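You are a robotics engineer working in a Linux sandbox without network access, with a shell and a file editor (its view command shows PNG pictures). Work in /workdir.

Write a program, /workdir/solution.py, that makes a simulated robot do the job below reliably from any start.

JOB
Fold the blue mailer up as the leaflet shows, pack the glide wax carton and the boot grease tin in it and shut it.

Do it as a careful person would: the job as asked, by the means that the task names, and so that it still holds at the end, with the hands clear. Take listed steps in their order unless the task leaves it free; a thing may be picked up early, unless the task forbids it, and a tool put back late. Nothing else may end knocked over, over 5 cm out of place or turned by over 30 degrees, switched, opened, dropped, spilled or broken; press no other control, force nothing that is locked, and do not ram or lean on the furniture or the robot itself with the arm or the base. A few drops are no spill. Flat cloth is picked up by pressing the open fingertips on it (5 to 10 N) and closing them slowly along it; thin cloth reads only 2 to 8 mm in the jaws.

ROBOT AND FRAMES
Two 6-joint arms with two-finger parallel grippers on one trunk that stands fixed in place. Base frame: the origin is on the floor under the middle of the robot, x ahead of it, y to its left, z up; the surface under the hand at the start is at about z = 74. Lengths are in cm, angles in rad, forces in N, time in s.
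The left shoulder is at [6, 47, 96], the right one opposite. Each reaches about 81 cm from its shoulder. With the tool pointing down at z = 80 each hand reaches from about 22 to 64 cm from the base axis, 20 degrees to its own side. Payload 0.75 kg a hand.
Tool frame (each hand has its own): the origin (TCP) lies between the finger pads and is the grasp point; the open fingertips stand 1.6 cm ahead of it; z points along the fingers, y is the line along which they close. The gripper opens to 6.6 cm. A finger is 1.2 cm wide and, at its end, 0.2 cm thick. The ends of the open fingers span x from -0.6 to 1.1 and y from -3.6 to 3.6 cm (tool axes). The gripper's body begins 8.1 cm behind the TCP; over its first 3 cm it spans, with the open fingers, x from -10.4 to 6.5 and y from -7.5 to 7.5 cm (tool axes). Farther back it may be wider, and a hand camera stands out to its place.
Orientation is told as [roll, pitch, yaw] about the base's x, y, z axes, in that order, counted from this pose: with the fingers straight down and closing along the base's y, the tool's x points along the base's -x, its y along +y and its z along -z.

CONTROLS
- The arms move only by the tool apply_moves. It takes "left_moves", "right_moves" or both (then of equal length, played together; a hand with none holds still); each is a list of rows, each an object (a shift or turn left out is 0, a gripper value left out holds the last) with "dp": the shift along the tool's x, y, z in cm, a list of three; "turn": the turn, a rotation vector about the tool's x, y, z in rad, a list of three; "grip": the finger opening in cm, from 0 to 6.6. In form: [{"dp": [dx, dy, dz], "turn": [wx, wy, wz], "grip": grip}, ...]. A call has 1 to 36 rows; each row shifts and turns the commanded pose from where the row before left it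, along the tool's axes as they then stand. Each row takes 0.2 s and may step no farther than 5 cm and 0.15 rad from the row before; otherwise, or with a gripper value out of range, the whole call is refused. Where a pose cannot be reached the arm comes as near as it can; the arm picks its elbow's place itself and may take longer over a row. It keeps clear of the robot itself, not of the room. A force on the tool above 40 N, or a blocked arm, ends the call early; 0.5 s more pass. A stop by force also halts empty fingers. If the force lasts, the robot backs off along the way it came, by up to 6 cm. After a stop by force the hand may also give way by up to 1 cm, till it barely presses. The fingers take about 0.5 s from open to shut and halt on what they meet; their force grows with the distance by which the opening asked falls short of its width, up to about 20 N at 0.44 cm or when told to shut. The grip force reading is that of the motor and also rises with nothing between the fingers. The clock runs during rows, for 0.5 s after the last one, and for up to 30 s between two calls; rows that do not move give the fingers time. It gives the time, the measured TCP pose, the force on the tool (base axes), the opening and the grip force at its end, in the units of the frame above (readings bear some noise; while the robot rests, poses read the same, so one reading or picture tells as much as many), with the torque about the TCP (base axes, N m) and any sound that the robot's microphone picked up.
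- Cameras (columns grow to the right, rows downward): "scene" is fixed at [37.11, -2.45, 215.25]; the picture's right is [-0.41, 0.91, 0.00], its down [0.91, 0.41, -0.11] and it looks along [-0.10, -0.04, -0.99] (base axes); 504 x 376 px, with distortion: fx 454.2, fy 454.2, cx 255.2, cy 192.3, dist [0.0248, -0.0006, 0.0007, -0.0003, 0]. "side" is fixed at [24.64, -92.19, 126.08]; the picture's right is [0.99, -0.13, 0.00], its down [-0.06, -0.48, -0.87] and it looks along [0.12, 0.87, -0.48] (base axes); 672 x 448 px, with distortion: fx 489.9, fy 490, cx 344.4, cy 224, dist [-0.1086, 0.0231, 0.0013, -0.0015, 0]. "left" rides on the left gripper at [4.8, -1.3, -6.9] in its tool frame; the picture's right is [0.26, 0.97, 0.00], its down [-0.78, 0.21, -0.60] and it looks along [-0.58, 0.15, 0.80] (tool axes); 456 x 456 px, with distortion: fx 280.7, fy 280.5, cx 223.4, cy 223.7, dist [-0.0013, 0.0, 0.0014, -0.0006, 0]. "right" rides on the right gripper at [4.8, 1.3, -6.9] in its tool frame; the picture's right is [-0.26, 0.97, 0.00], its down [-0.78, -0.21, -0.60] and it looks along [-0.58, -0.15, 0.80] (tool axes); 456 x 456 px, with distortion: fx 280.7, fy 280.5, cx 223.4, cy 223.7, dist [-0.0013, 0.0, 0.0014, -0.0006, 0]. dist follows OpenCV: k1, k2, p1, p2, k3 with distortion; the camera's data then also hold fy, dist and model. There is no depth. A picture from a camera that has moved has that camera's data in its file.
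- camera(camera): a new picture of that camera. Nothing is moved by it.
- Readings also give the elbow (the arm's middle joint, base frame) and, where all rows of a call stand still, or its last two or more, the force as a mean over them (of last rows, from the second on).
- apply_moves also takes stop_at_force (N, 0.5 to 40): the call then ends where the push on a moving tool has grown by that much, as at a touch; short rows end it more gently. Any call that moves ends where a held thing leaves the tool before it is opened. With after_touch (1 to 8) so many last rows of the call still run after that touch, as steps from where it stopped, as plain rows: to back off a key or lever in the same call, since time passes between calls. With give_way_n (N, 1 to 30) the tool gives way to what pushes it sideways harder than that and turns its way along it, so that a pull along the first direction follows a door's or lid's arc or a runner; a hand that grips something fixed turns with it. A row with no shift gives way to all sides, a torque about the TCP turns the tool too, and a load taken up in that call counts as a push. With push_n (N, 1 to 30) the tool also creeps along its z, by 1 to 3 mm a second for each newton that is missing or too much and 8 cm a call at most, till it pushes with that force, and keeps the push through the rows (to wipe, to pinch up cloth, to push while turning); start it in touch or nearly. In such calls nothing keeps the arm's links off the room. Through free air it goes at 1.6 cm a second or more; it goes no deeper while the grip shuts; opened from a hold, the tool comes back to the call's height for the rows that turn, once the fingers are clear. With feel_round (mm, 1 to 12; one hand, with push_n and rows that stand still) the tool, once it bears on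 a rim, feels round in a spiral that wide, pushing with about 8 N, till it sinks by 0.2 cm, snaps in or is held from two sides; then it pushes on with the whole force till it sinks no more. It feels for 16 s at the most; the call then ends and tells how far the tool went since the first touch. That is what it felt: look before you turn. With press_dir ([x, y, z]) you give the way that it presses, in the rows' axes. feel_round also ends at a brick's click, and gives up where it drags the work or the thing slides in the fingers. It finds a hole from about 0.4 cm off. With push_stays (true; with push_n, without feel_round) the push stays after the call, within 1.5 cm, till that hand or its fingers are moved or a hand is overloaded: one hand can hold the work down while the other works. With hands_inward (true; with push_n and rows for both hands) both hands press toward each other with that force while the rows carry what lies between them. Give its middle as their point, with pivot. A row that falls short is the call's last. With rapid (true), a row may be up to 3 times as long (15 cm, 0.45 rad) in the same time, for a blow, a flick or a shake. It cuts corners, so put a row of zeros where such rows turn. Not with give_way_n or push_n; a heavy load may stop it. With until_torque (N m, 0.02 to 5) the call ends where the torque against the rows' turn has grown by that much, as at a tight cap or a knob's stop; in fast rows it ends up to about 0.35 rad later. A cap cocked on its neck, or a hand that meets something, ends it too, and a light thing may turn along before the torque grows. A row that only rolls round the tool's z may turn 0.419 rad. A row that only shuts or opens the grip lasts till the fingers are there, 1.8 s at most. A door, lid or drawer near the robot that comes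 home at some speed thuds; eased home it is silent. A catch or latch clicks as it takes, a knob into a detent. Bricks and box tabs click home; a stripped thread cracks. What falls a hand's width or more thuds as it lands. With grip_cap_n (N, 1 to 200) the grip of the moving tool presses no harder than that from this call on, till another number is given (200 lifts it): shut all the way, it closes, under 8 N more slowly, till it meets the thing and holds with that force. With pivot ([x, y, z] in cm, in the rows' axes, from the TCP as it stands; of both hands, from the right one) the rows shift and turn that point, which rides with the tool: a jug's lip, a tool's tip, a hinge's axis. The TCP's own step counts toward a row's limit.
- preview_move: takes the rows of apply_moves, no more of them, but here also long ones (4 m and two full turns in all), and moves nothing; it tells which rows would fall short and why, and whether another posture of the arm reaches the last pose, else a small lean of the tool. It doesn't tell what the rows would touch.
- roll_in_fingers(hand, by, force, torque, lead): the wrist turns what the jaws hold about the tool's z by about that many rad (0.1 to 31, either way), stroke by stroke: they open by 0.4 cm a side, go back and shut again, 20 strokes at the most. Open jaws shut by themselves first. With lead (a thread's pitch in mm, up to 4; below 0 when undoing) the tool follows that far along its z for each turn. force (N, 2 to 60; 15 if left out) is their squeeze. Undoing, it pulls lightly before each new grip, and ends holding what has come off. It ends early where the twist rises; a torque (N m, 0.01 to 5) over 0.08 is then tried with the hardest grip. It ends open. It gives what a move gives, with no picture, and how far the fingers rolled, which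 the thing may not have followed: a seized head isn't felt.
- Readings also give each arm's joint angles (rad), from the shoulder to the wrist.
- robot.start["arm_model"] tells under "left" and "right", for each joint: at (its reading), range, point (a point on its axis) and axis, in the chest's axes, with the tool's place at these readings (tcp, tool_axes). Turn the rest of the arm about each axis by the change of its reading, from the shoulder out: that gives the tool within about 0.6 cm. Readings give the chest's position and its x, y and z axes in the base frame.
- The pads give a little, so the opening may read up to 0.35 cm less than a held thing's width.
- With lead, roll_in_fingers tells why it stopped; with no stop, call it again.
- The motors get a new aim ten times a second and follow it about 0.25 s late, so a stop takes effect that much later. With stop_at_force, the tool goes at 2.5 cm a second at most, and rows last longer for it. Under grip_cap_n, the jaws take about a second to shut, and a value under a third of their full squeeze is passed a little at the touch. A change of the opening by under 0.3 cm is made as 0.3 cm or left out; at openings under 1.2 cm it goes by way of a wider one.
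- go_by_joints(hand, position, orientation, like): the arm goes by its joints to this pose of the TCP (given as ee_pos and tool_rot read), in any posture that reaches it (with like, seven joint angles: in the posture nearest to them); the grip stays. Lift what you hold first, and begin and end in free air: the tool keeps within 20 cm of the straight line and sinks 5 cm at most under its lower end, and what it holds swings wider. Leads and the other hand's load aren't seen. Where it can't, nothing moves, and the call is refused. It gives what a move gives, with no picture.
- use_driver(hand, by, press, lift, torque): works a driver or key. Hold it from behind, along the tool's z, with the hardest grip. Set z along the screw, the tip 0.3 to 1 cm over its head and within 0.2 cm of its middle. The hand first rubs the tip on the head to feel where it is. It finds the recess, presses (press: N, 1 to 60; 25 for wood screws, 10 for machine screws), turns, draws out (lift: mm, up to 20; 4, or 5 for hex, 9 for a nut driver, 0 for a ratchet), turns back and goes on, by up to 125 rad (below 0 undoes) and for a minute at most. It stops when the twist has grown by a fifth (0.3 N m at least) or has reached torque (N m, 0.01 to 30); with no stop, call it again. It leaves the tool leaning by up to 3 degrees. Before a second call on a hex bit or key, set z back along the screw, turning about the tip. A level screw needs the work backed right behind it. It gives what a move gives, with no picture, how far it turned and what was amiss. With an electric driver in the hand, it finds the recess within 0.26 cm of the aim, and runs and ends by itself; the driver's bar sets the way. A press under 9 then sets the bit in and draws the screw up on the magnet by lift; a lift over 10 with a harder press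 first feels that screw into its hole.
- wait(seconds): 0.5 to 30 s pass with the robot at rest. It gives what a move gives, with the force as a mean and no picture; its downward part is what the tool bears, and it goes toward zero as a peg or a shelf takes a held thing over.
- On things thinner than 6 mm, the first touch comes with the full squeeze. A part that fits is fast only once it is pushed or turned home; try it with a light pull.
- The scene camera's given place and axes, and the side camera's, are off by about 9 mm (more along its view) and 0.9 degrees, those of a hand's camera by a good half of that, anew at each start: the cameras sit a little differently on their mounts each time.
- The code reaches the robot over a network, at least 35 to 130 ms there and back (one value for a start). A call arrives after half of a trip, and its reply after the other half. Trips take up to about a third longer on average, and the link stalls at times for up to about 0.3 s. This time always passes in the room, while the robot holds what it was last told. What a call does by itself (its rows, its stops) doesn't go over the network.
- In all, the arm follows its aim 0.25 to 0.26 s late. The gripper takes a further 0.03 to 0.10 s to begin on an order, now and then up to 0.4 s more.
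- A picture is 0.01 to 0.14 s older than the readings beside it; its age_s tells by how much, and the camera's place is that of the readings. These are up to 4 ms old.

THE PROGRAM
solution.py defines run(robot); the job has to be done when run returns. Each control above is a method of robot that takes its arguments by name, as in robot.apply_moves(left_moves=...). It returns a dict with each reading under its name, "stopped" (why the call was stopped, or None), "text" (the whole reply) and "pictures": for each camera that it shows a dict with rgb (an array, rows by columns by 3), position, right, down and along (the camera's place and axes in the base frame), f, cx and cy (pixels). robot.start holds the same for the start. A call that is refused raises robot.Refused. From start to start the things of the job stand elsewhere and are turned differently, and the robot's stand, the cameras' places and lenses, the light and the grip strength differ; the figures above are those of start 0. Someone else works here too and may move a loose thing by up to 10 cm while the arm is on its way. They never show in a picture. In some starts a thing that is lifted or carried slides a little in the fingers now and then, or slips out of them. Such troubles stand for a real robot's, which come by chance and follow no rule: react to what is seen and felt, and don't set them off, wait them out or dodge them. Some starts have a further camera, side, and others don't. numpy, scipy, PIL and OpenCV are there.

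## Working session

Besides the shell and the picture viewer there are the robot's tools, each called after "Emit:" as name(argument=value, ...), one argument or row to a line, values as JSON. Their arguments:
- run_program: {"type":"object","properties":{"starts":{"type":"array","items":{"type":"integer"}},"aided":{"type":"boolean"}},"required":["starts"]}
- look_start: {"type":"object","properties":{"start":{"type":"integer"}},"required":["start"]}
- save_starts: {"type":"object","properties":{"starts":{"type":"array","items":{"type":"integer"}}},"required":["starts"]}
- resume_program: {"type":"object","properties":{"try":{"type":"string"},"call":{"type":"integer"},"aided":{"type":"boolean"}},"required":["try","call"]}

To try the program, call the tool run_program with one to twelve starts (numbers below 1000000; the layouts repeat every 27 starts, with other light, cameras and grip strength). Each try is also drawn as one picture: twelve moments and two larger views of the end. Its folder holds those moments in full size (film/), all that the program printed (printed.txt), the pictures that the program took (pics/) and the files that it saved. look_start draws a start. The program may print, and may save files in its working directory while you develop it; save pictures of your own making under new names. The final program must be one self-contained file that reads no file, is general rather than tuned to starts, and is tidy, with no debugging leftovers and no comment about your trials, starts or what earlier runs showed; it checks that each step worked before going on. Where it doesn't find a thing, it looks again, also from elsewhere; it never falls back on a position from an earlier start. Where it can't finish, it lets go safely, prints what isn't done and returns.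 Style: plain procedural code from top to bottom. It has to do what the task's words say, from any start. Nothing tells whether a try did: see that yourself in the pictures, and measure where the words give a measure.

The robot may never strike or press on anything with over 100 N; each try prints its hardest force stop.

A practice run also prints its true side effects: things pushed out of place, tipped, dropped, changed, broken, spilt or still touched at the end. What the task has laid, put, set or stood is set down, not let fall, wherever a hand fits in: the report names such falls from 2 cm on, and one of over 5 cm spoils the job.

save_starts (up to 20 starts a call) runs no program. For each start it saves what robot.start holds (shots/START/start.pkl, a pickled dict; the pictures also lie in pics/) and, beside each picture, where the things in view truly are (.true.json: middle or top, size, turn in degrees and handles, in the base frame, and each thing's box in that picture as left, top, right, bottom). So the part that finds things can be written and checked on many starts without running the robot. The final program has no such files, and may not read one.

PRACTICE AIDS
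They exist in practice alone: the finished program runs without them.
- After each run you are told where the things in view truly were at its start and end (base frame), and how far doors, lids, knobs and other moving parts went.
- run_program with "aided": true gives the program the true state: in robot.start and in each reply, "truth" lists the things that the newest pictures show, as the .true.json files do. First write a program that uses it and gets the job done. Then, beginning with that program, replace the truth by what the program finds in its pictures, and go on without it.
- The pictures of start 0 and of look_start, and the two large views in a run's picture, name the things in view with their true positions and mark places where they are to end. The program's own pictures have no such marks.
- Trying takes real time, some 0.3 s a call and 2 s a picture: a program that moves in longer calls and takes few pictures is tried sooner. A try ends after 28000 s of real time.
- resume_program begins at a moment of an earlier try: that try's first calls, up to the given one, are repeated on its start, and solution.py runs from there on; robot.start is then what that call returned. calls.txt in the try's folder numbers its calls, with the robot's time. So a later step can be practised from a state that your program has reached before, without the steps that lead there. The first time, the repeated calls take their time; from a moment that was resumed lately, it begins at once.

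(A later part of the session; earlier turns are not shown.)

View /workdir/v/a.png

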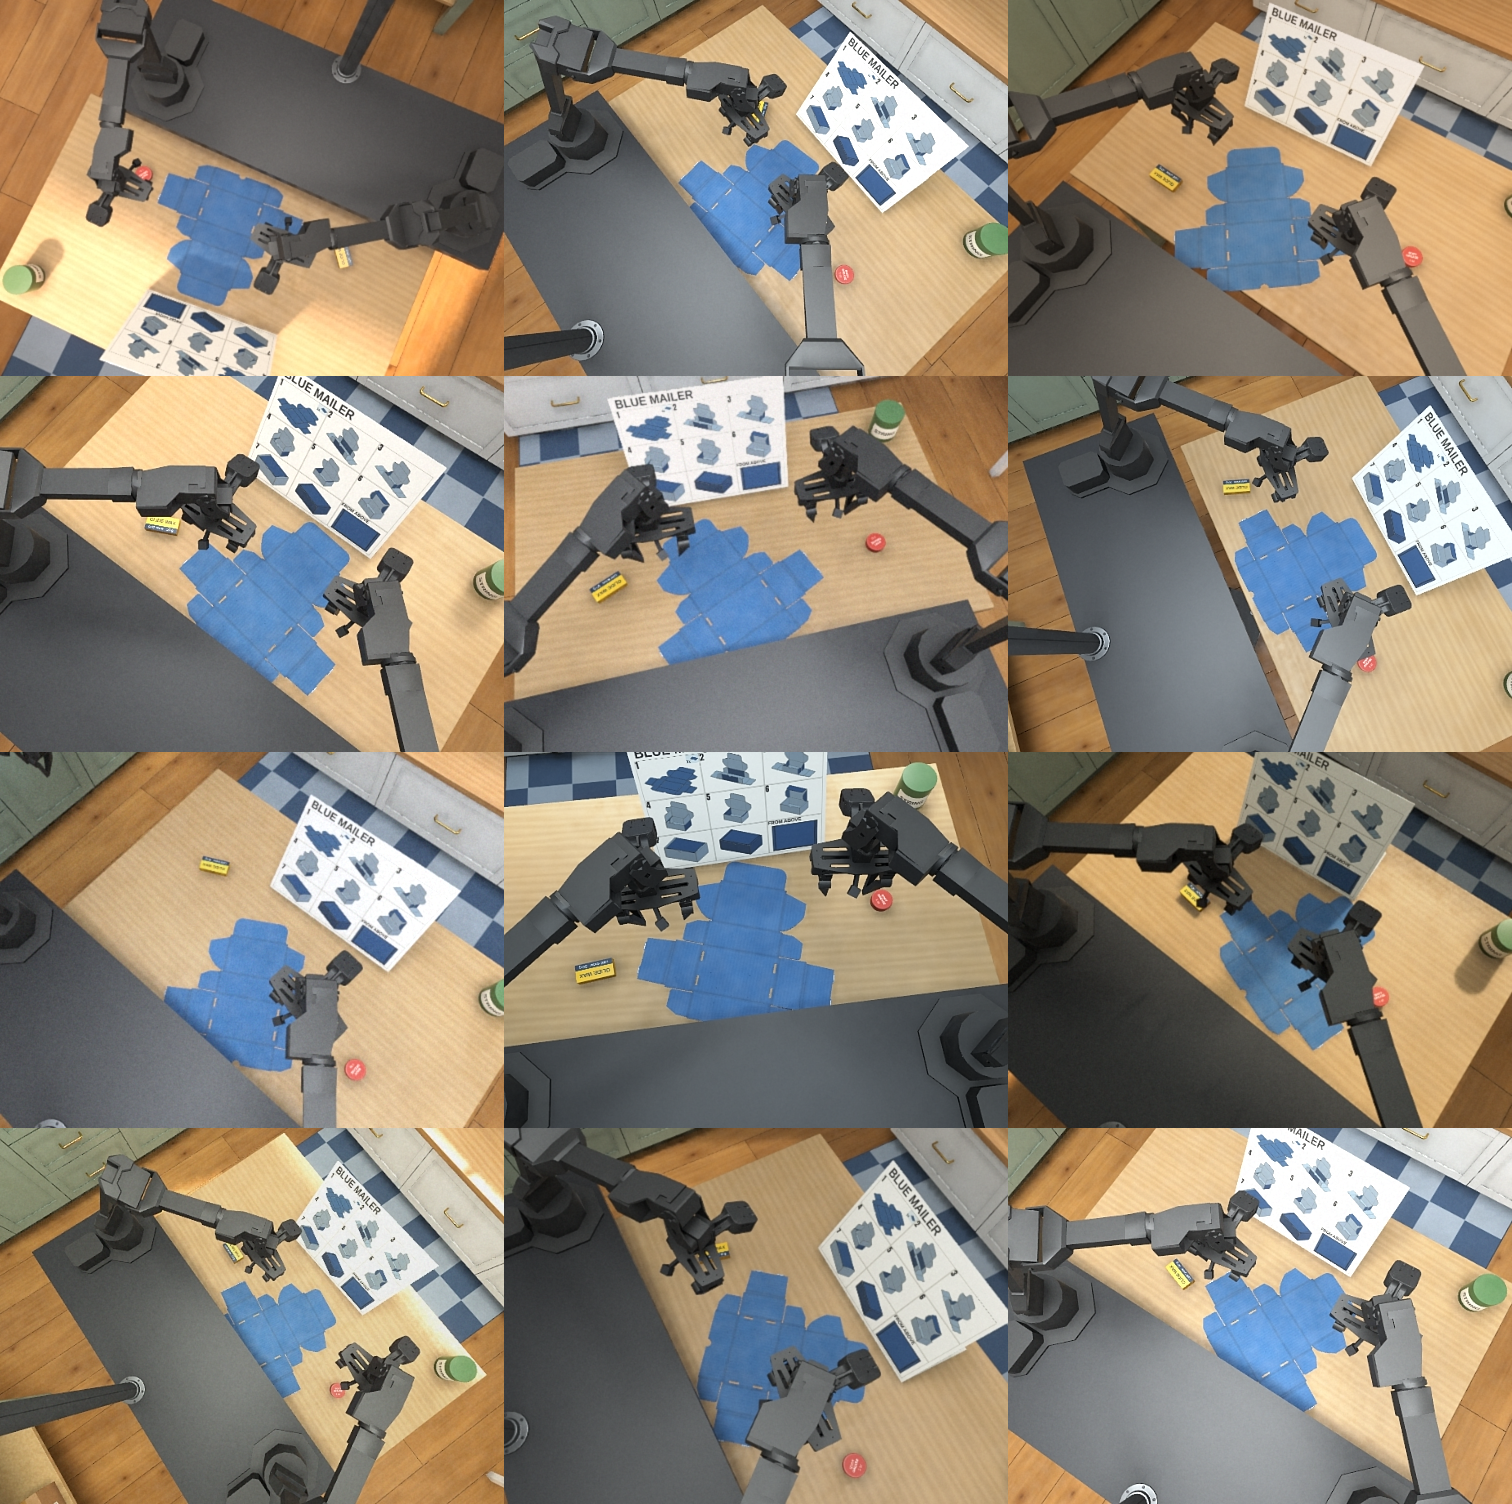

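View /workdir/v/b.png

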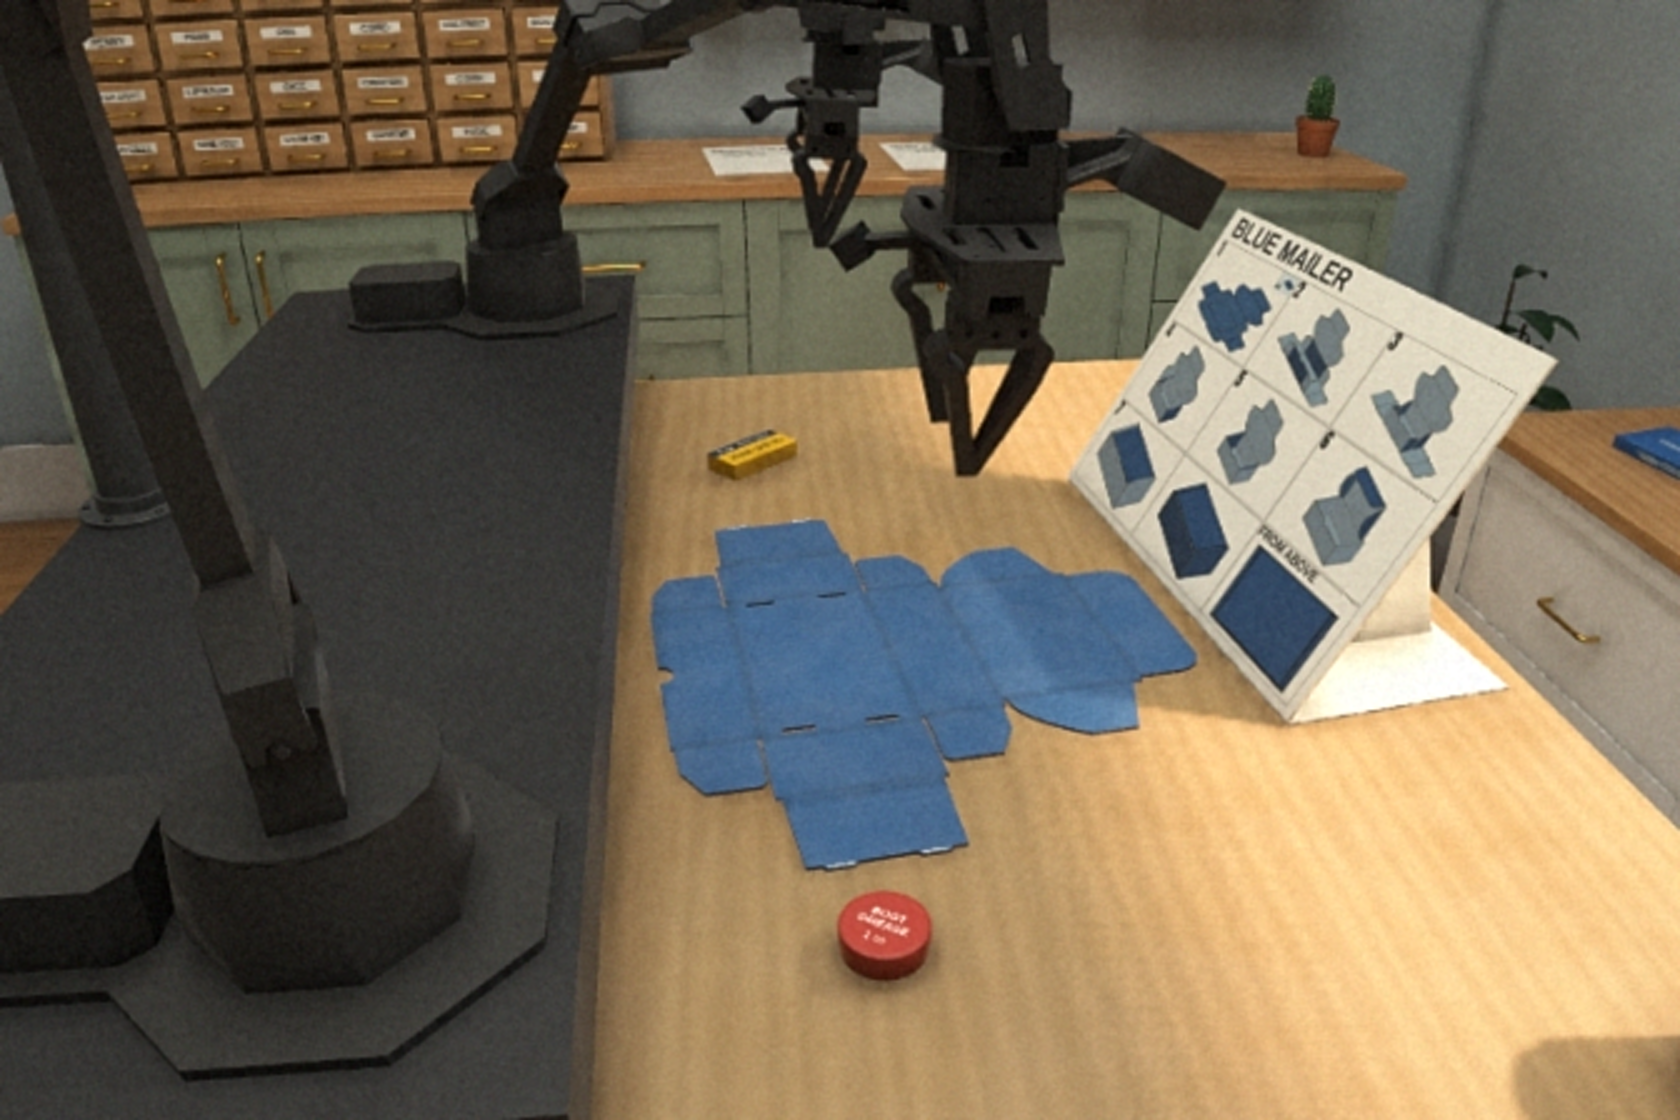

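View /workdir/v/c.png

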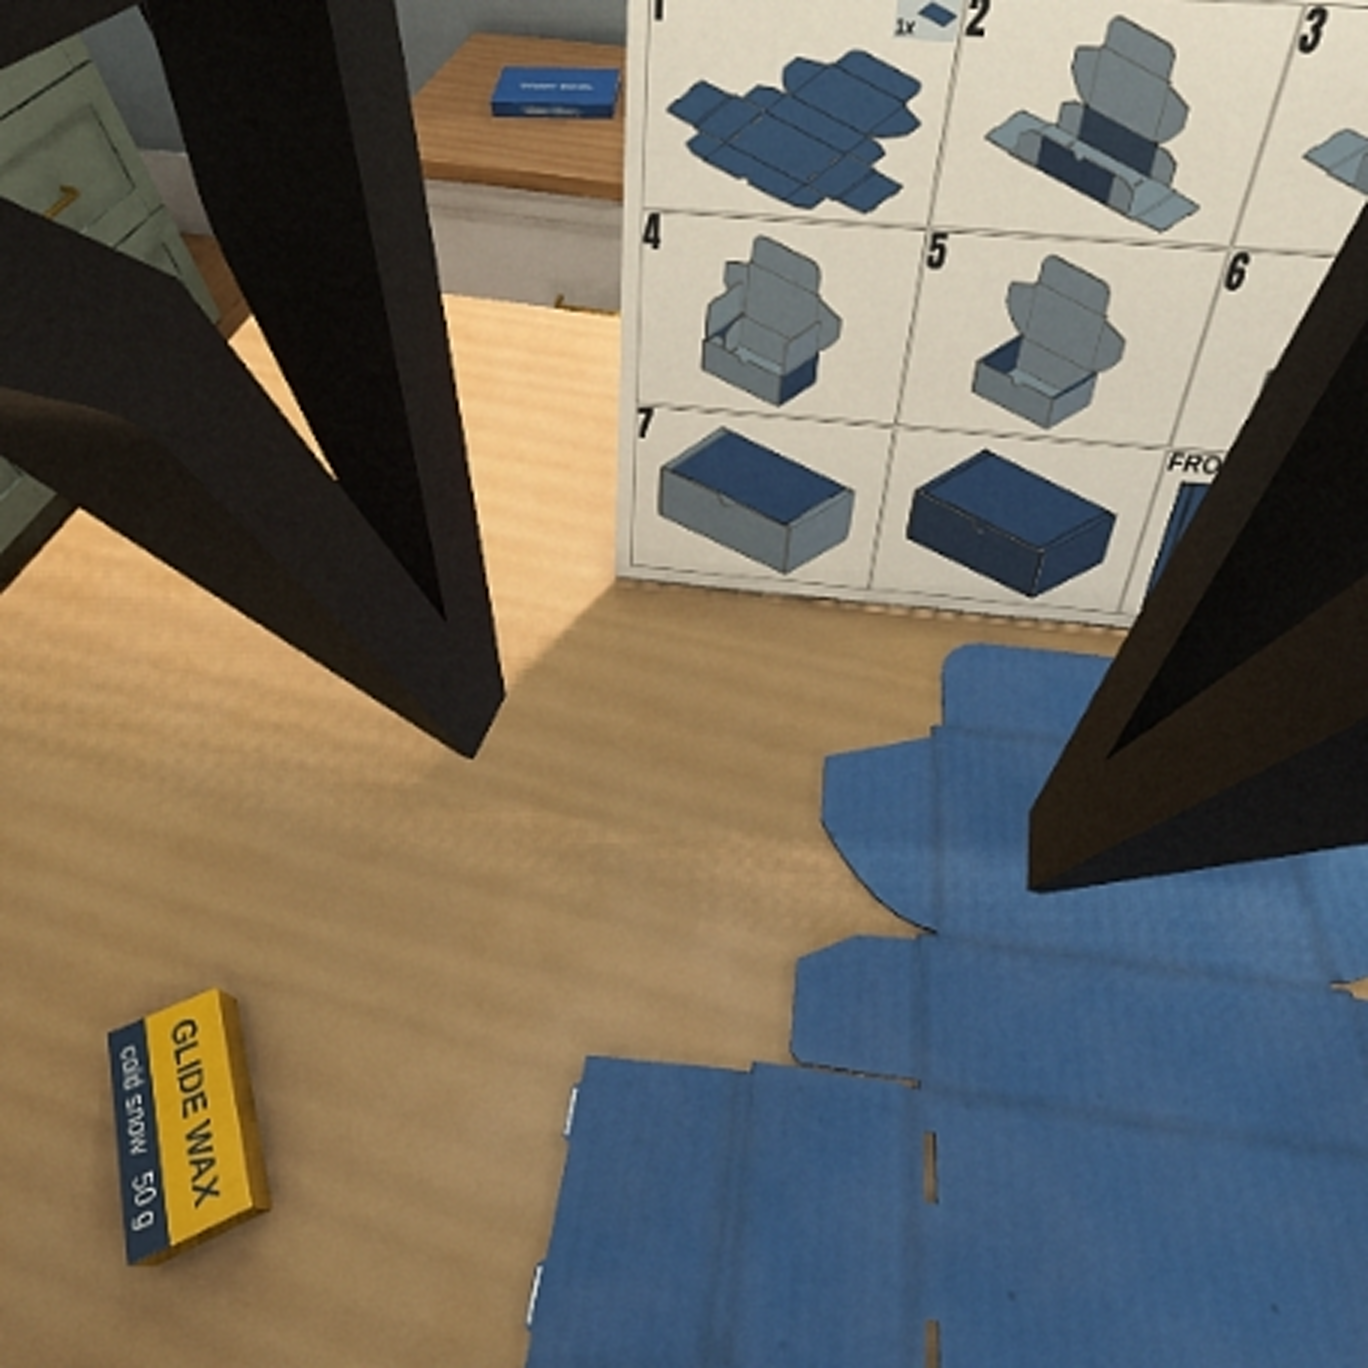

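```bash
mkdir -p /workdir/dev; cd /workdir; cat > dev/lib0.py <<'EOF'
import time
import numpy as np
import cv2
from scipy.spatial.transform import Rotation as Rot

R0 = np.diag([-1.0, 1.0, -1.0])
def rpy2R(r):
    return Rot.from_euler('xyz', r).as_matrix() @ R0
def R2rpy(R):
    return Rot.from_matrix(R @ R0).as_euler('xyz')
class S: pass
def init(robot):
    S.robot = robot; S.last = robot.start
    S.cmd = {h: pose(h) for h in ('left', 'right')}
def pose(h, r=None):
    r = r or S.last
    return np.array(r[h + '_ee_pos'], float), rpy2R(r[h + '_tool_rot'])
def rows_to(p0, Ra, p1, Rb, step=3.0, turn=0.12, n=None):
    rv = Rot.from_matrix(Ra.T @ Rb).as_rotvec()
    n = n or max(1, int(np.ceil(max(np.linalg.norm(p1 - p0) / step, np.linalg.norm(rv) / turn))))
    out = []
    for i in range(n):
        R = Ra @ Rot.from_rotvec(rv * i / n).as_matrix()
        out.append({'dp': (R.T @ (p1 - p0) / n).tolist(), 'turn': (rv / n).tolist()})
    return out
def go(h, p, R=None, grip=None, step=3.0, **kw):
    p0, Ra = pose(h)
    R = Ra if R is None else R
    rows = rows_to(p0, Ra, np.array(p, float), R, step)
    if grip is not None: rows[0]['grip'] = grip
    t0 = time.time()
    S.last = S.robot.apply_moves(**{h + '_moves': rows}, **kw)
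    print('go', h, np.round(p, 2), np.round(R2rpy(R), 3), '->', S.last[h + '_ee_pos'], S.last[h + '_tool_rot'], S.last[h + '_ft_force'], S.last['stopped'], list(S.last.get('pictures', {})), 't', S.last['t'])
    return S.last
EOF
cat dev/lib0.py > solution.py; cat >> solution.py <<'EOF'
def run(robot):
    init(robot)
    print(list(robot.start.keys()), dir(robot))
    r = go('left', [40, 8, 106], rpy2R([0, -0.35, -0.1]))
    print(r['text']); print(r.keys())
    r = robot.camera(camera='left'); print(r['text']); print(r.keys())
    r = go('left', [48, 2, 106], rpy2R([0, -0.2, -0.2]))
    r = robot.camera(camera='left')
    r = go('left', [48, -10, 106], rpy2R([0, -0.2, -0.2]))
    r = robot.camera(camera='left')
    r = go('left', [32, 10, 100], rpy2R([0, 0, 0]))
    # does a call start from the commanded or the measured pose?
    for i in range(3):
        r = robot.apply_moves(left_moves=[{'dp': [0, 0, 0]}]); S.last = r
        print(r['left_ee_pos'], r['left_tool_rot'])
    for i in range(5):
        r = robot.apply_moves(left_moves=[{'dp': [0, 0.2, 0]}]); S.last = r
        print(r['left_ee_pos'], r['left_tool_rot'], r['left_ft_force'])
    for i in range(5):
        r = robot.apply_moves(left_moves=[{'dp': [0, 0, 0.2]}]); S.last = r
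        print(r['left_ee_pos'], r['left_tool_rot'], r['left_ft_force'])
    for i in range(5):
        r = robot.apply_moves(left_moves=[{'dp': [0, 0, -0.2]}]); S.last = r
        print(r['left_ee_pos'], r['left_tool_rot'], r['left_ft_force'])
    r = robot.preview_move(left_moves=[{'dp': [0, 0, 10], 'turn': [1.2, 0, 0]}]); print(r)
    go('right', [30, -35, 86], rpy2R([0, 0, 0]))
    robot.camera(camera='side')
    go('right', [30, -35, 86], rpy2R([0, 0, 1.57]))
    robot.camera(camera='side')
    go('right', [30, -35, 86], rpy2R([0, 0, 1.57]), grip=0)
    robot.wait(seconds=1)
    robot.camera(camera='side')
    r = robot.camera(camera='right')
    print(r.get('truth'))
EOF
```

```text
(no output)
```

Emit:
run_program(
  starts=[0],
  aided=true,
)

```text
start 0: the program ran to its end; ended at 28 s after 34 calls; force stops 0; side effects: none; picture: runs/003_start0/film.png
truly, at the start (base frame, cm): blue mailer middle [32.4, -14.9, 74.1], turned -85.0 degrees; glide wax carton middle [29.8, 22.1, 74.9], turned -142.0 degrees; blue mailer inside top [32.8, -14.8, 74.3], turned -85.0 degrees; boot grease tin middle [33.0, -44.3, 74.9], turned -34.0 degrees; blue mailer right inner wall middle [34.1, -34.2, 74.1], turned to 0.0 degrees (shut 90.0, open 0.0); blue mailer left wall top middle [31.1, 1.1, 74.1], turned to 0.0 degrees (shut 90.0, open 0.0); blue mailer left inner wall middle [30.8, 4.5, 74.1], turned to 0.0 degrees (shut 90.0, open 0.0); blue mailer right wall top middle [33.8, -30.8, 74.1], turned to 0.0 degrees (shut 90.0, open 0.0); blue mailer left outer wall middle [31.4, -2.4, 74.1], turned to -0.0 degrees (shut 90.0, open 0.0); blue mailer left back ear middle [40.1, -2.7, 74.1], turned to 0.0 degrees (shut 90.0, open 0.0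); blue mailer right outer wall middle [33.5, -27.3, 74.1], turned to -0.0 degrees (shut 90.0, open 0.0); blue mailer right back ear middle [42.1, -25.6, 74.1], turned to 0.0 degrees (shut 90.0, open 0.0); blue mailer left front ear middle [22.8, -4.2, 74.1], turned to -0.0 degrees (shut 90.0, open 0.0); blue mailer left lid wing middle [48.9, -2.9, 74.1], turned to 0.0 degrees (shut 90.0, open 0.0); blue mailer right front ear middle [24.8, -27.1, 74.1], turned to -0.0 degrees (shut 90.0, open 0.0); blue mailer back wall middle [41.2, -14.1, 74.1], turned to -0.0 degrees (shut 90.0, open 0.0)
truly, at the end (base frame, cm): blue mailer middle [32.4, -14.9, 74.1], turned -85.0 degrees; glide wax carton middle [29.8, 22.1, 74.9], turned -142.0 degrees; blue mailer inside top [32.8, -14.8, 74.3], turned -85.0 degrees; boot grease tin middle [33.0, -44.3, 74.9], turned -34.0 degrees; blue mailer right inner wall middle [34.1, -34.2, 74.1], turned to 0.0 degrees (shut 90.0, open 0.0); blue mailer right wall top middle [33.8, -30.8, 74.1], turned to 0.0 degrees (shut 90.0, open 0.0); blue mailer right outer wall middle [33.5, -27.3, 74.1], turned to -0.0 degrees (shut 90.0, open 0.0); blue mailer right front ear middle [24.8, -27.1, 74.1], turned to -0.0 degrees (shut 90.0, open 0.0); blue mailer right back ear middle [42.1, -25.6, 74.1], turned to 0.0 degrees (shut 90.0, open 0.0); blue mailer front wall middle [23.7, -15.6, 74.1], turned to 0.0 degrees (shut 90.0, open 0.0); blue mailer right lid wing middle [50.8, -23.8, 74.1], turned to 0.0 degrees (shut 90.0, open 0.0); blue mailer left inner wall middle [30.8, 4.5, 74.1], turned to 0.0 degrees (shut 90.0, open 0.0); blue mailer back wall middle [41.2, -14.1, 74.1], turned to -0.0 degrees (shut 90.0, open 0.0); blue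 mailer left wall top middle [31.1, 1.1, 74.1], turned to 0.0 degrees (shut 90.0, open 0.0); blue mailer left outer wall middle [31.4, -2.4, 74.1], turned to -0.0 degrees (shut 90.0, open 0.0); blue mailer left back ear middle [40.1, -2.7, 74.1], turned to 0.0 degrees (shut 90.0, open 0.0)
truly, parts that move: blue mailer right inner wall turns from 90 (shut) to 0 (open) degrees: 0 at the start, 0 to 0 on the way, 0 at the end; blue mailer left wall top turns from 90 (shut) to 0 (open) degrees: 0 at the start, 0 to 0 on the way, 0 at the end; blue mailer left inner wall turns from 90 (shut) to 0 (open) degrees: 0 at the start, 0 to 0 on the way, 0 at the end; blue mailer right wall top turns from 90 (shut) to 0 (open) degrees: 0 at the start, 0 to 0 on the way, 0 at the end; blue mailer left outer wall turns from 90 (shut) to 0 (open) degrees: -0 at the start, -0 to -0 on the way, -0 at the end; blue mailer left back ear turns from 90 (shut) to 0 (open) degrees: 0 at the start, 0 to 0 on the way, 0 at the end; blue mailer right outer wall turns from 90 (shut) to 0 (open) degrees: -0 at the start, -0 to -0 on the way, -0 at the end; blue mailer right back ear turns from 90 (shut) to 0 (open) degrees: 0 at the start, 0 to 0 on the way, 0 at the end
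 [33.0, -44.3, 74.9], 'size': [5.2, 5.2, 1.9], 'yaw': -34.0, 'tilt': 0, 'foot_top_z': [74.0, 75.9]}, {'name': 'blue mailer right inner wall', 'centre': [34.1, -34.2, 74.1], 'handles': [[34.3, -36.5, 74.1]], 'moves': 'turns', 'axis': [-1.0, -0.09, 0.0], 'pivot': [33.8, -31.1, 74.1], 'now': 0.0, 'shut_open': [90.0, 0.0]}, {'name': 'blue mailer right wall top', 'centre': [33.8, -30.8, 74.1], 'moves': 'turns', 'axis': [-1.0, -0.09, 0.0], 'pivot': [33.8, -30.4, 74.1], 'now': 0.0, 'shut_open': [90.0, 0.0]}, {'name': 'blue mailer right outer wall', 'centre': [33.5, -27.3, 74.1], 'moves': 'turns', 'axis': [-1.0, -0.09, 0.0], 'pivot': [33.2, -24.2, 74.1], 'now': -0.0, 'shut_open': [90.0, 0.0]}, {'name': 'blue mailer right front ear', 'centre': [24.8, -27.1, 74.1], 'handles': [[25.3, -29.0, 74.1]], 'moves': 'turns', 'axis': [-1.0, -0.09, 0.0], 'pivot': [24.4, -24.6, 74.1], 'now': -0.0, 'shut_open': [90.0, 0.0]}, {'name': 'blue mailer right back ear', 'centre': [42.1, -25.6, 74.1], 'handles': [[41.8, -27.5, 74.1]], 'moves': 'turns', 'axis': [-1.0, -0.09, 0.0], 'pivot': [42.1, -23.1, 74.1], 'now': 0.0, 'shut_open': [90.0, 0.0]}, {'name': 'blue mailer front wall', 'centre': [23.7, -15.6, 74.1], 'moves': 'turns', 'axis': [-0.09, 1.0, 0.0], 'pivot': [26.8, -15.4, 74.1], 'now': 0.0, 'shut_open': [90.0, 0.0]}, {'name': 'blue mailer right lid wing', 'centre': [50.8, -23.8, 74.1], 'handles': [[52.1, -26.0, 74.1]], 'moves': 'turns', 'axis': [-1.0, -0.09, 0.0], 'pivot': [50.4, -21.5, 74.1], 'now': 0.0, 'shut_open': [90.0, 0.0]}, {'name': 'blue mailer left inner wall', 'centre': [30.8, 4.5, 74.1], 'handles': [[30.6, 6.8, 74.1]], 'moves': 'turns', 'axis': [1.0, 0.09, 0.0], 'pivot': [31.0, 1.4, 74.1], 'now': 0.0, 'shut_open': [90.0, 0.0]}, {'name': 'blue mailer back wall', 'centre': [41.2, -14.1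, 74.1], 'moves': 'turns', 'axis': [0.09, -1.0, 0.0], 'pivot': [38.1, -14.4, 74.1], 'now': -0.0, 'shut_open': [90.0, 0.0]}, {'name': 'blue mailer left wall top', 'centre': [31.1, 1.1, 74.1], 'moves': 'turns', 'axis': [1.0, 0.09, 0.0], 'pivot': [31.1, 0.7, 74.1], 'now': 0.0, 'shut_open': [90.0, 0.0]}, {'name': 'blue mailer left outer wall', 'centre': [31.4, -2.4, 74.1], 'moves': 'turns', 'axis': [1.0, 0.09, 0.0], 'pivot': [31.6, -5.6, 74.1], 'now': -0.0, 'shut_open': [90.0, 0.0]}, {'name': 'blue mailer left back ear', 'centre': [40.1, -2.7, 74.1], 'handles': [[39.5, -0.8, 74.1]], 'moves': 'turns', 'axis': [1.0, 0.09, 0.0], 'pivot': [40.5, -5.1, 74.1], 'now': 0.0, 'shut_open': [90.0, 0.0]}]
```

```bash
cd /workdir; ls runs/003_start0 runs/003_start0/*/; cut -c1-700 runs/003_start0/printed.txt | head -90; head -c 1500 runs/003_start0/calls.txt
```

```text
runs/003_start0:
calls.txt
film
film.png
pics
printed.txt
solution.py

runs/003_start0/film/:
00_0s.png
01_5s.png
02_5s.png
03_11s.png
04_11s.png
05_16s.png
06_16s.png
07_22s.png
08_22s.png
09_27s.png
10_27s.png
11_28s.png

runs/003_start0/pics/:
000_left.json
000_left.png
000_right.json
000_right.png
000_scene.json
000_scene.png
000_side.json
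000_side.png
002_left.json
002_left.png
004_left.json
004_left.png
006_left.json
006_left.png
032_side.json
032_side.png
034_side.json
034_side.png
038_side.json
038_side.png
039_right.json
039_right.png
['stopped', 'text', 't', 'left_ee_pos', 'left_tool_rot', 'left_ft_force', 'left_moment', 'left_opening', 'left_gripper_force', 'left_joint angles', 'left_elbow', 'right_ee_pos', 'right_tool_rot', 'right_ft_force', 'right_moment', 'right_opening', 'right_gripper_force', 'right_joint angles', 'right_elbow', 'chest position', 'chest axes', 'truth', 'pictures', 'arm_model'] ['Refused', '__class__', '__copy__', '__deepcopy__', '__delattr__', '__dict__', '__dir__', '__doc__', '__eq__', '__firstlineno__', '__format__', '__ge__', '__getattr__', '__getattribute__', '__getstate__', '__gt__', '__hash__', '__init__', '__init_subclass__', '__le__', '__lt__', '__module__', '__ne__', '__new__', '__reduce__
go left [ 40   8 106] [-0.   -0.35 -0.1 ] -> [39.95, 7.8, 105.39] [0.005, -0.333, -0.099] [9.7, -13.9, 4.9] None [] t 1.4
t: 1.4
left_ee_pos: [39.95, 7.8, 105.39]
left_tool_rot: [0.005, -0.333, -0.099]
left_ft_force: [9.7, -13.9, 4.9]
left_moment: [0.12, 0.22, 0.07]
left_opening: 6.6
left_gripper_force: 0.1
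left_joint angles: [0.953, 0.417, 0.0, 1.045, -0.255, 1.463, 0.853]
left_elbow: [16.21, 32.71, 120.99]
right_ee_pos: [37.4, -37.91, 102.81]
right_tool_rot: [-0.003, 0.012, 0.0]
right_ft_force: [2.1, 0.4, 1.5]
right_moment: [-0.12, 0.02, 0.05]
right_opening: 6.6
right_gripper_force: 0.0
right_joint angles: [0.283, -0.091, 0.0, 1.784, 0.0, 1.463, 0.283]
right_elbow: [9.09, -46.07, 126.41]
left joints allow a turn about the tool's z of: [3.84, -2.094]
chest position: [0.0, -0.02, 96.0]
chest axes: [[1.0, 0.0, 0.0], [0.0, 1.0, 0.0], [0.0, 0.0, 1.0]]
dict_keys(['stopped', 'text', 't', 'left_ee_pos', 'left_tool_rot', 'left_ft_force', 'left_moment', 'left_opening', 'left_gripper_force', 'left_joint angles', 'left_elbow', 'right_ee_pos', 'right_tool_rot', 'right_ft_force', 'right_moment', 'right_opening', 'right_gripper_force', 'right_joint angles', 'right_elbow', "left joints allow a turn about the tool's z of", 'chest position', 'chest axes', 'truth', 'pictures'])
taken
dict_keys(['stopped', 'text', 'taken', 'truth', 'pictures'])
go left [ 48   2 106] [-0.  -0.2 -0.2] -> [44.38, 4.85, 106.78] [-0.011, -0.286, -0.152] [-5.5, 7.1, -3.5] None [] t 2.6
go left [ 48 -10 106] [-0.  -0.2 -0.2] -> [44.38, 4.81, 106.12] [0.0, -0.276, -0.157] [5.3, -5.5, 3.1] None [] t 3.6
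go left [ 32  10 100] [0. 0. 0.] -> [32.32, 9.84, 99.53] [0.009, 0.002, -0.005] [8.0, -12.1, 1.9] None [] t 5.3
[32.27, 9.87, 99.51] [0.007, 0.002, -0.005]
[32.27, 9.87, 99.52] [0.007, 0.002, -0.005]
[32.26, 9.89, 99.51] [0.007, 0.002, -0.005]
[32.11, 10.09, 99.5] [0.007, 0.003, -0.005] [8.9, -13.2, 3.2]
[32.03, 10.26, 99.61] [0.007, 0.002, -0.004] [8.3, -12.3, 3.2]
[31.99, 10.45, 99.64] [0.007, 0.002, -0.004] [8.2, -12.1, 2.9]
[32.03, 10.66, 99.67] [0.007, 0.002, -0.004] [8.6, -11.2, 2.3]
[32.09, 10.94, 99.71] [0.007, 0.002, -0.004] [7.3, -11.6, 2.2]
[32.09, 10.96, 99.52] [0.007, 0.002, -0.004] [7.3, -12.2, 2.0]
[32.12, 10.92, 99.47] [0.003, 0.0, -0.003] [6.2, -10.4, 3.2]
[32.1, 10.98, 99.27] [0.003, 0.0, -0.003] [6.4, -8.8, 1.9]
[32.13, 10.94, 99.22] [0.002, -0.002, -0.003] [6.7, -8.3, 2.0]
[32.08, 10.99, 98.92] [0.003, 0.0, -0.003] [6.3, -9.7, 1.4]
[32.08, 10.99, 98.93] [0.002, 0.0, -0.003] [1.7, -3.3, -2.0]
[32.05, 11.05, 98.94] [0.007, 0.002, -0.003] [-0.9, 0.8, -5.2]
[32.03, 11.07, 99.08] [0.007, 0.003, -0.003] [-1.2, 1.6, -5.6]
[32.0, 11.08, 99.24] [0.009, 0.003, -0.003] [-1.0, 0.7, -5.5]
[32.01, 11.09, 99.38] [0.009, 0.005, -0.003] [0.6, 0.8, -5.4]
{'stopped': None, 'text': 'every row is in reach', 'every row is in reach': '', 'truth': [{'name': 'blue mailer', 'centre': [32.4, -14.9, 74.1], 'size': [18.6, 11.3, 0.3], 'yaw': -85.0, 'tilt': 0, 'foot_top_z': [74.0, 74.3]}, {'name': 'glide wax carton', 'centre': [29.8, 22.1, 74.9], 'size': [8.5, 4.2, 1.8], 'yaw': -142.0, 'tilt': 0, 'foot_top_z': [74.0, 75.8]}, {'name': 'blue mailer inside', 'top': [32.8, -14.8, 74.3], 'size': [14.2, 8.6], 'yaw': -85.0}, {'name': 'boot grease tin', 'centre': [33.0, -44.3, 74.9], 'size': [5.2, 5.2, 1.9], 'yaw': -34.0, 'tilt': 0, 'foot_top_z': [74.0, 75.9]}, {'name': 'blue mailer left inner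 wall', 'centre': [30.8, 4.5, 74.1], 'handles': [[30.6, 6.8, 74.1]], '
go right [ 30 -35  86] [0. 0. 0.] -> [30.36, -35.01, 86.54] [0.003, -0.009, -0.006] [1.6, 1.0, 4.5] None [] t 21.5
go right [ 30 -35  86] [0.   0.   1.57] -> [29.94, -35.03, 85.72] [0.0, -0.002, 1.569] [2.7, 1.5, 2.9] None [] t 25.0
go right [ 30 -35  86] [0.   0.   1.57] -> [29.72, -35.13, 85.69] [0.01, 0.003, 1.573] [1.9, 0.4, -0.7] None [] t 25.9
[{'name': 'blue mailer', 'centre': [32.4, -14.9, 74.1], 'size': [18.6, 11.3, 0.3], 'yaw': -85.0, 'tilt': 0, 'foot_top_z': [74.0, 74.3]}, {'name': 'glide wax carton', 'centre': [29.8, 22.1, 74.9], 'size': [8.5, 4.2, 1.8], 'yaw': -142.0, 'tilt': 0, 'foot_top_z': [74.0, 75.8]}, {'name': 'blue mailer inside', 'top': [32.8, -14.8, 74.3], 'size': [14.2, 8.6], 'yaw': -85.0}, {'name': 'boot grease tin', 'centre': [33.0, -44.3, 74.9], 'size': [5.2, 5.2, 1.9], 'yaw': -34.0, 'tilt': 0, 'foot_top_z': [74.0, 75.9]}, {'name': 'blue mailer right inner wall', 'centre': [34.1, -34.2, 74.1], 'handles': [[34.3, -36.5, 74.1]], 'moves': 'turns', 'axis': [-1.0, -0.09, 0.0], 'pivot': [33.8, -31.1, 74.1], 'now': 0.
1 1.4 s apply_moves
2 1.5 s camera
3 2.6 s apply_moves
4 2.7 s camera
5 3.6 s apply_moves
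6 3.7 s camera
7 5.3 s apply_moves
8 6.1 s apply_moves
9 6.9 s apply_moves
10 7.7 s apply_moves
11 8.5 s apply_moves
12 9.3 s apply_moves
13 10.1 s apply_moves
14 10.8 s apply_moves
15 11.6 s apply_moves
16 12.4 s apply_moves
17 13.2 s apply_moves
18 14.0 s apply_moves
19 14.8 s apply_moves
20 15.5 s apply_moves
21 16.3 s apply_moves
22 17.1 s apply_moves
23 17.9 s apply_moves
24 18.7 s apply_moves
25 19.5 s apply_moves
26 19.6 s preview_move
27 21.5 s apply_moves
28 21.6 s camera
29 25.0 s apply_moves
30 25.1 s camera
31 25.9 s apply_moves
32 27.4 s wait
33 27.5 s camera
34 27.6 s camera
```

View /workdir/runs/003_start0/film.png

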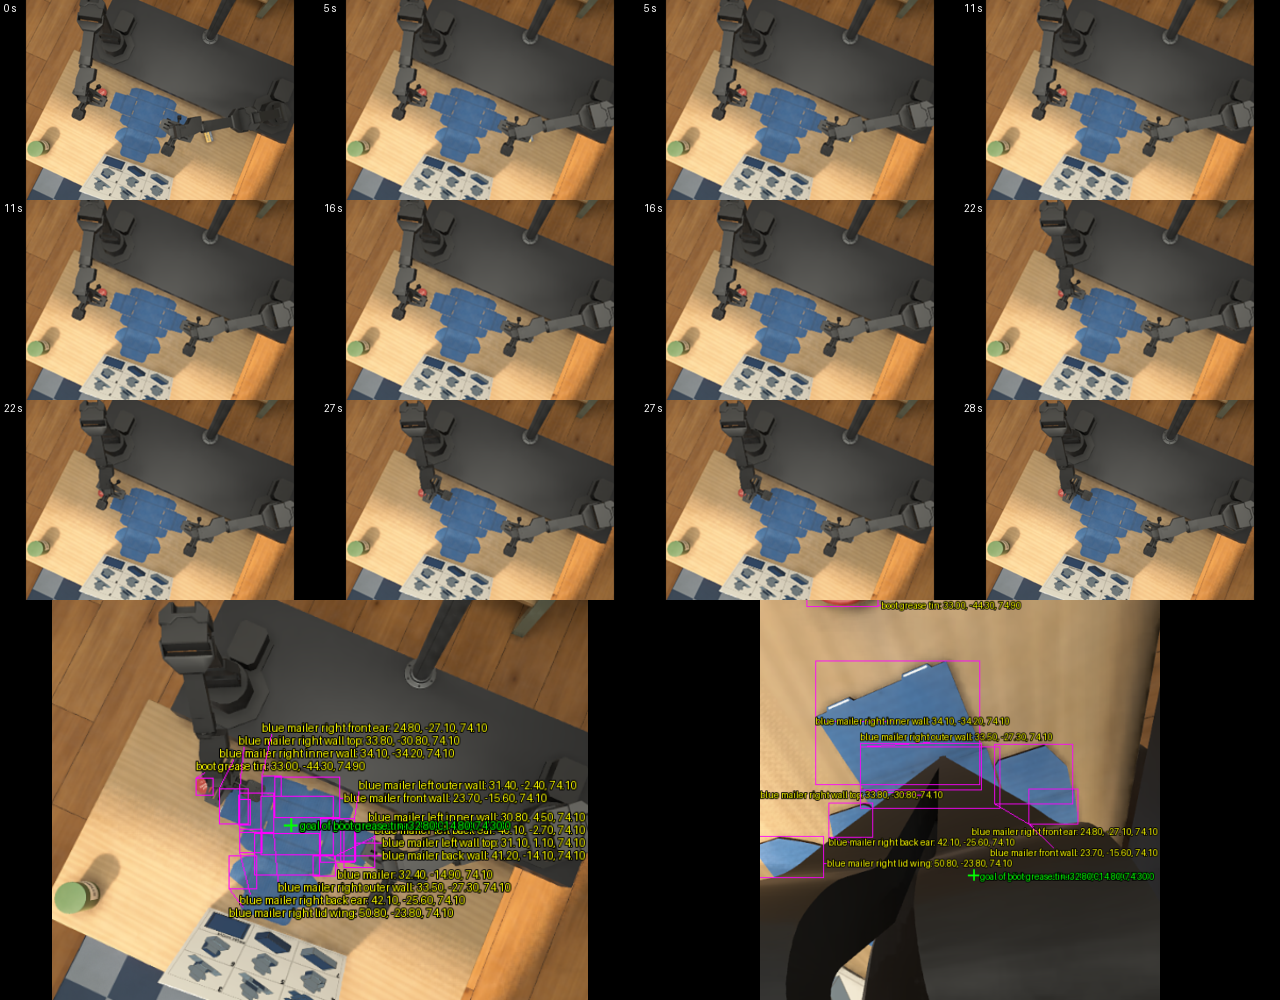

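```bash
cd /workdir; python3 -c "
import cv2,numpy as np
d='runs/003_start0/pics/'
i=cv2.imread(d+'004_left.png')[::-1,::-1]
cv2.imwrite('v/a.png',cv2.resize(i[0:330,80:456],None,fx=3.5,fy=3.5,interpolation=cv2.INTER_CUBIC))
ims=[cv2.imread(d+n)[40:400,200:480] for n in ('032_side.png','034_side.png','038_side.png')]
cv2.imwrite('v/b.png',cv2.resize(np.hstack(ims),None,fx=2,fy=2,interpolation=cv2.INTER_CUBIC))
"
```

```text
(no output)
```

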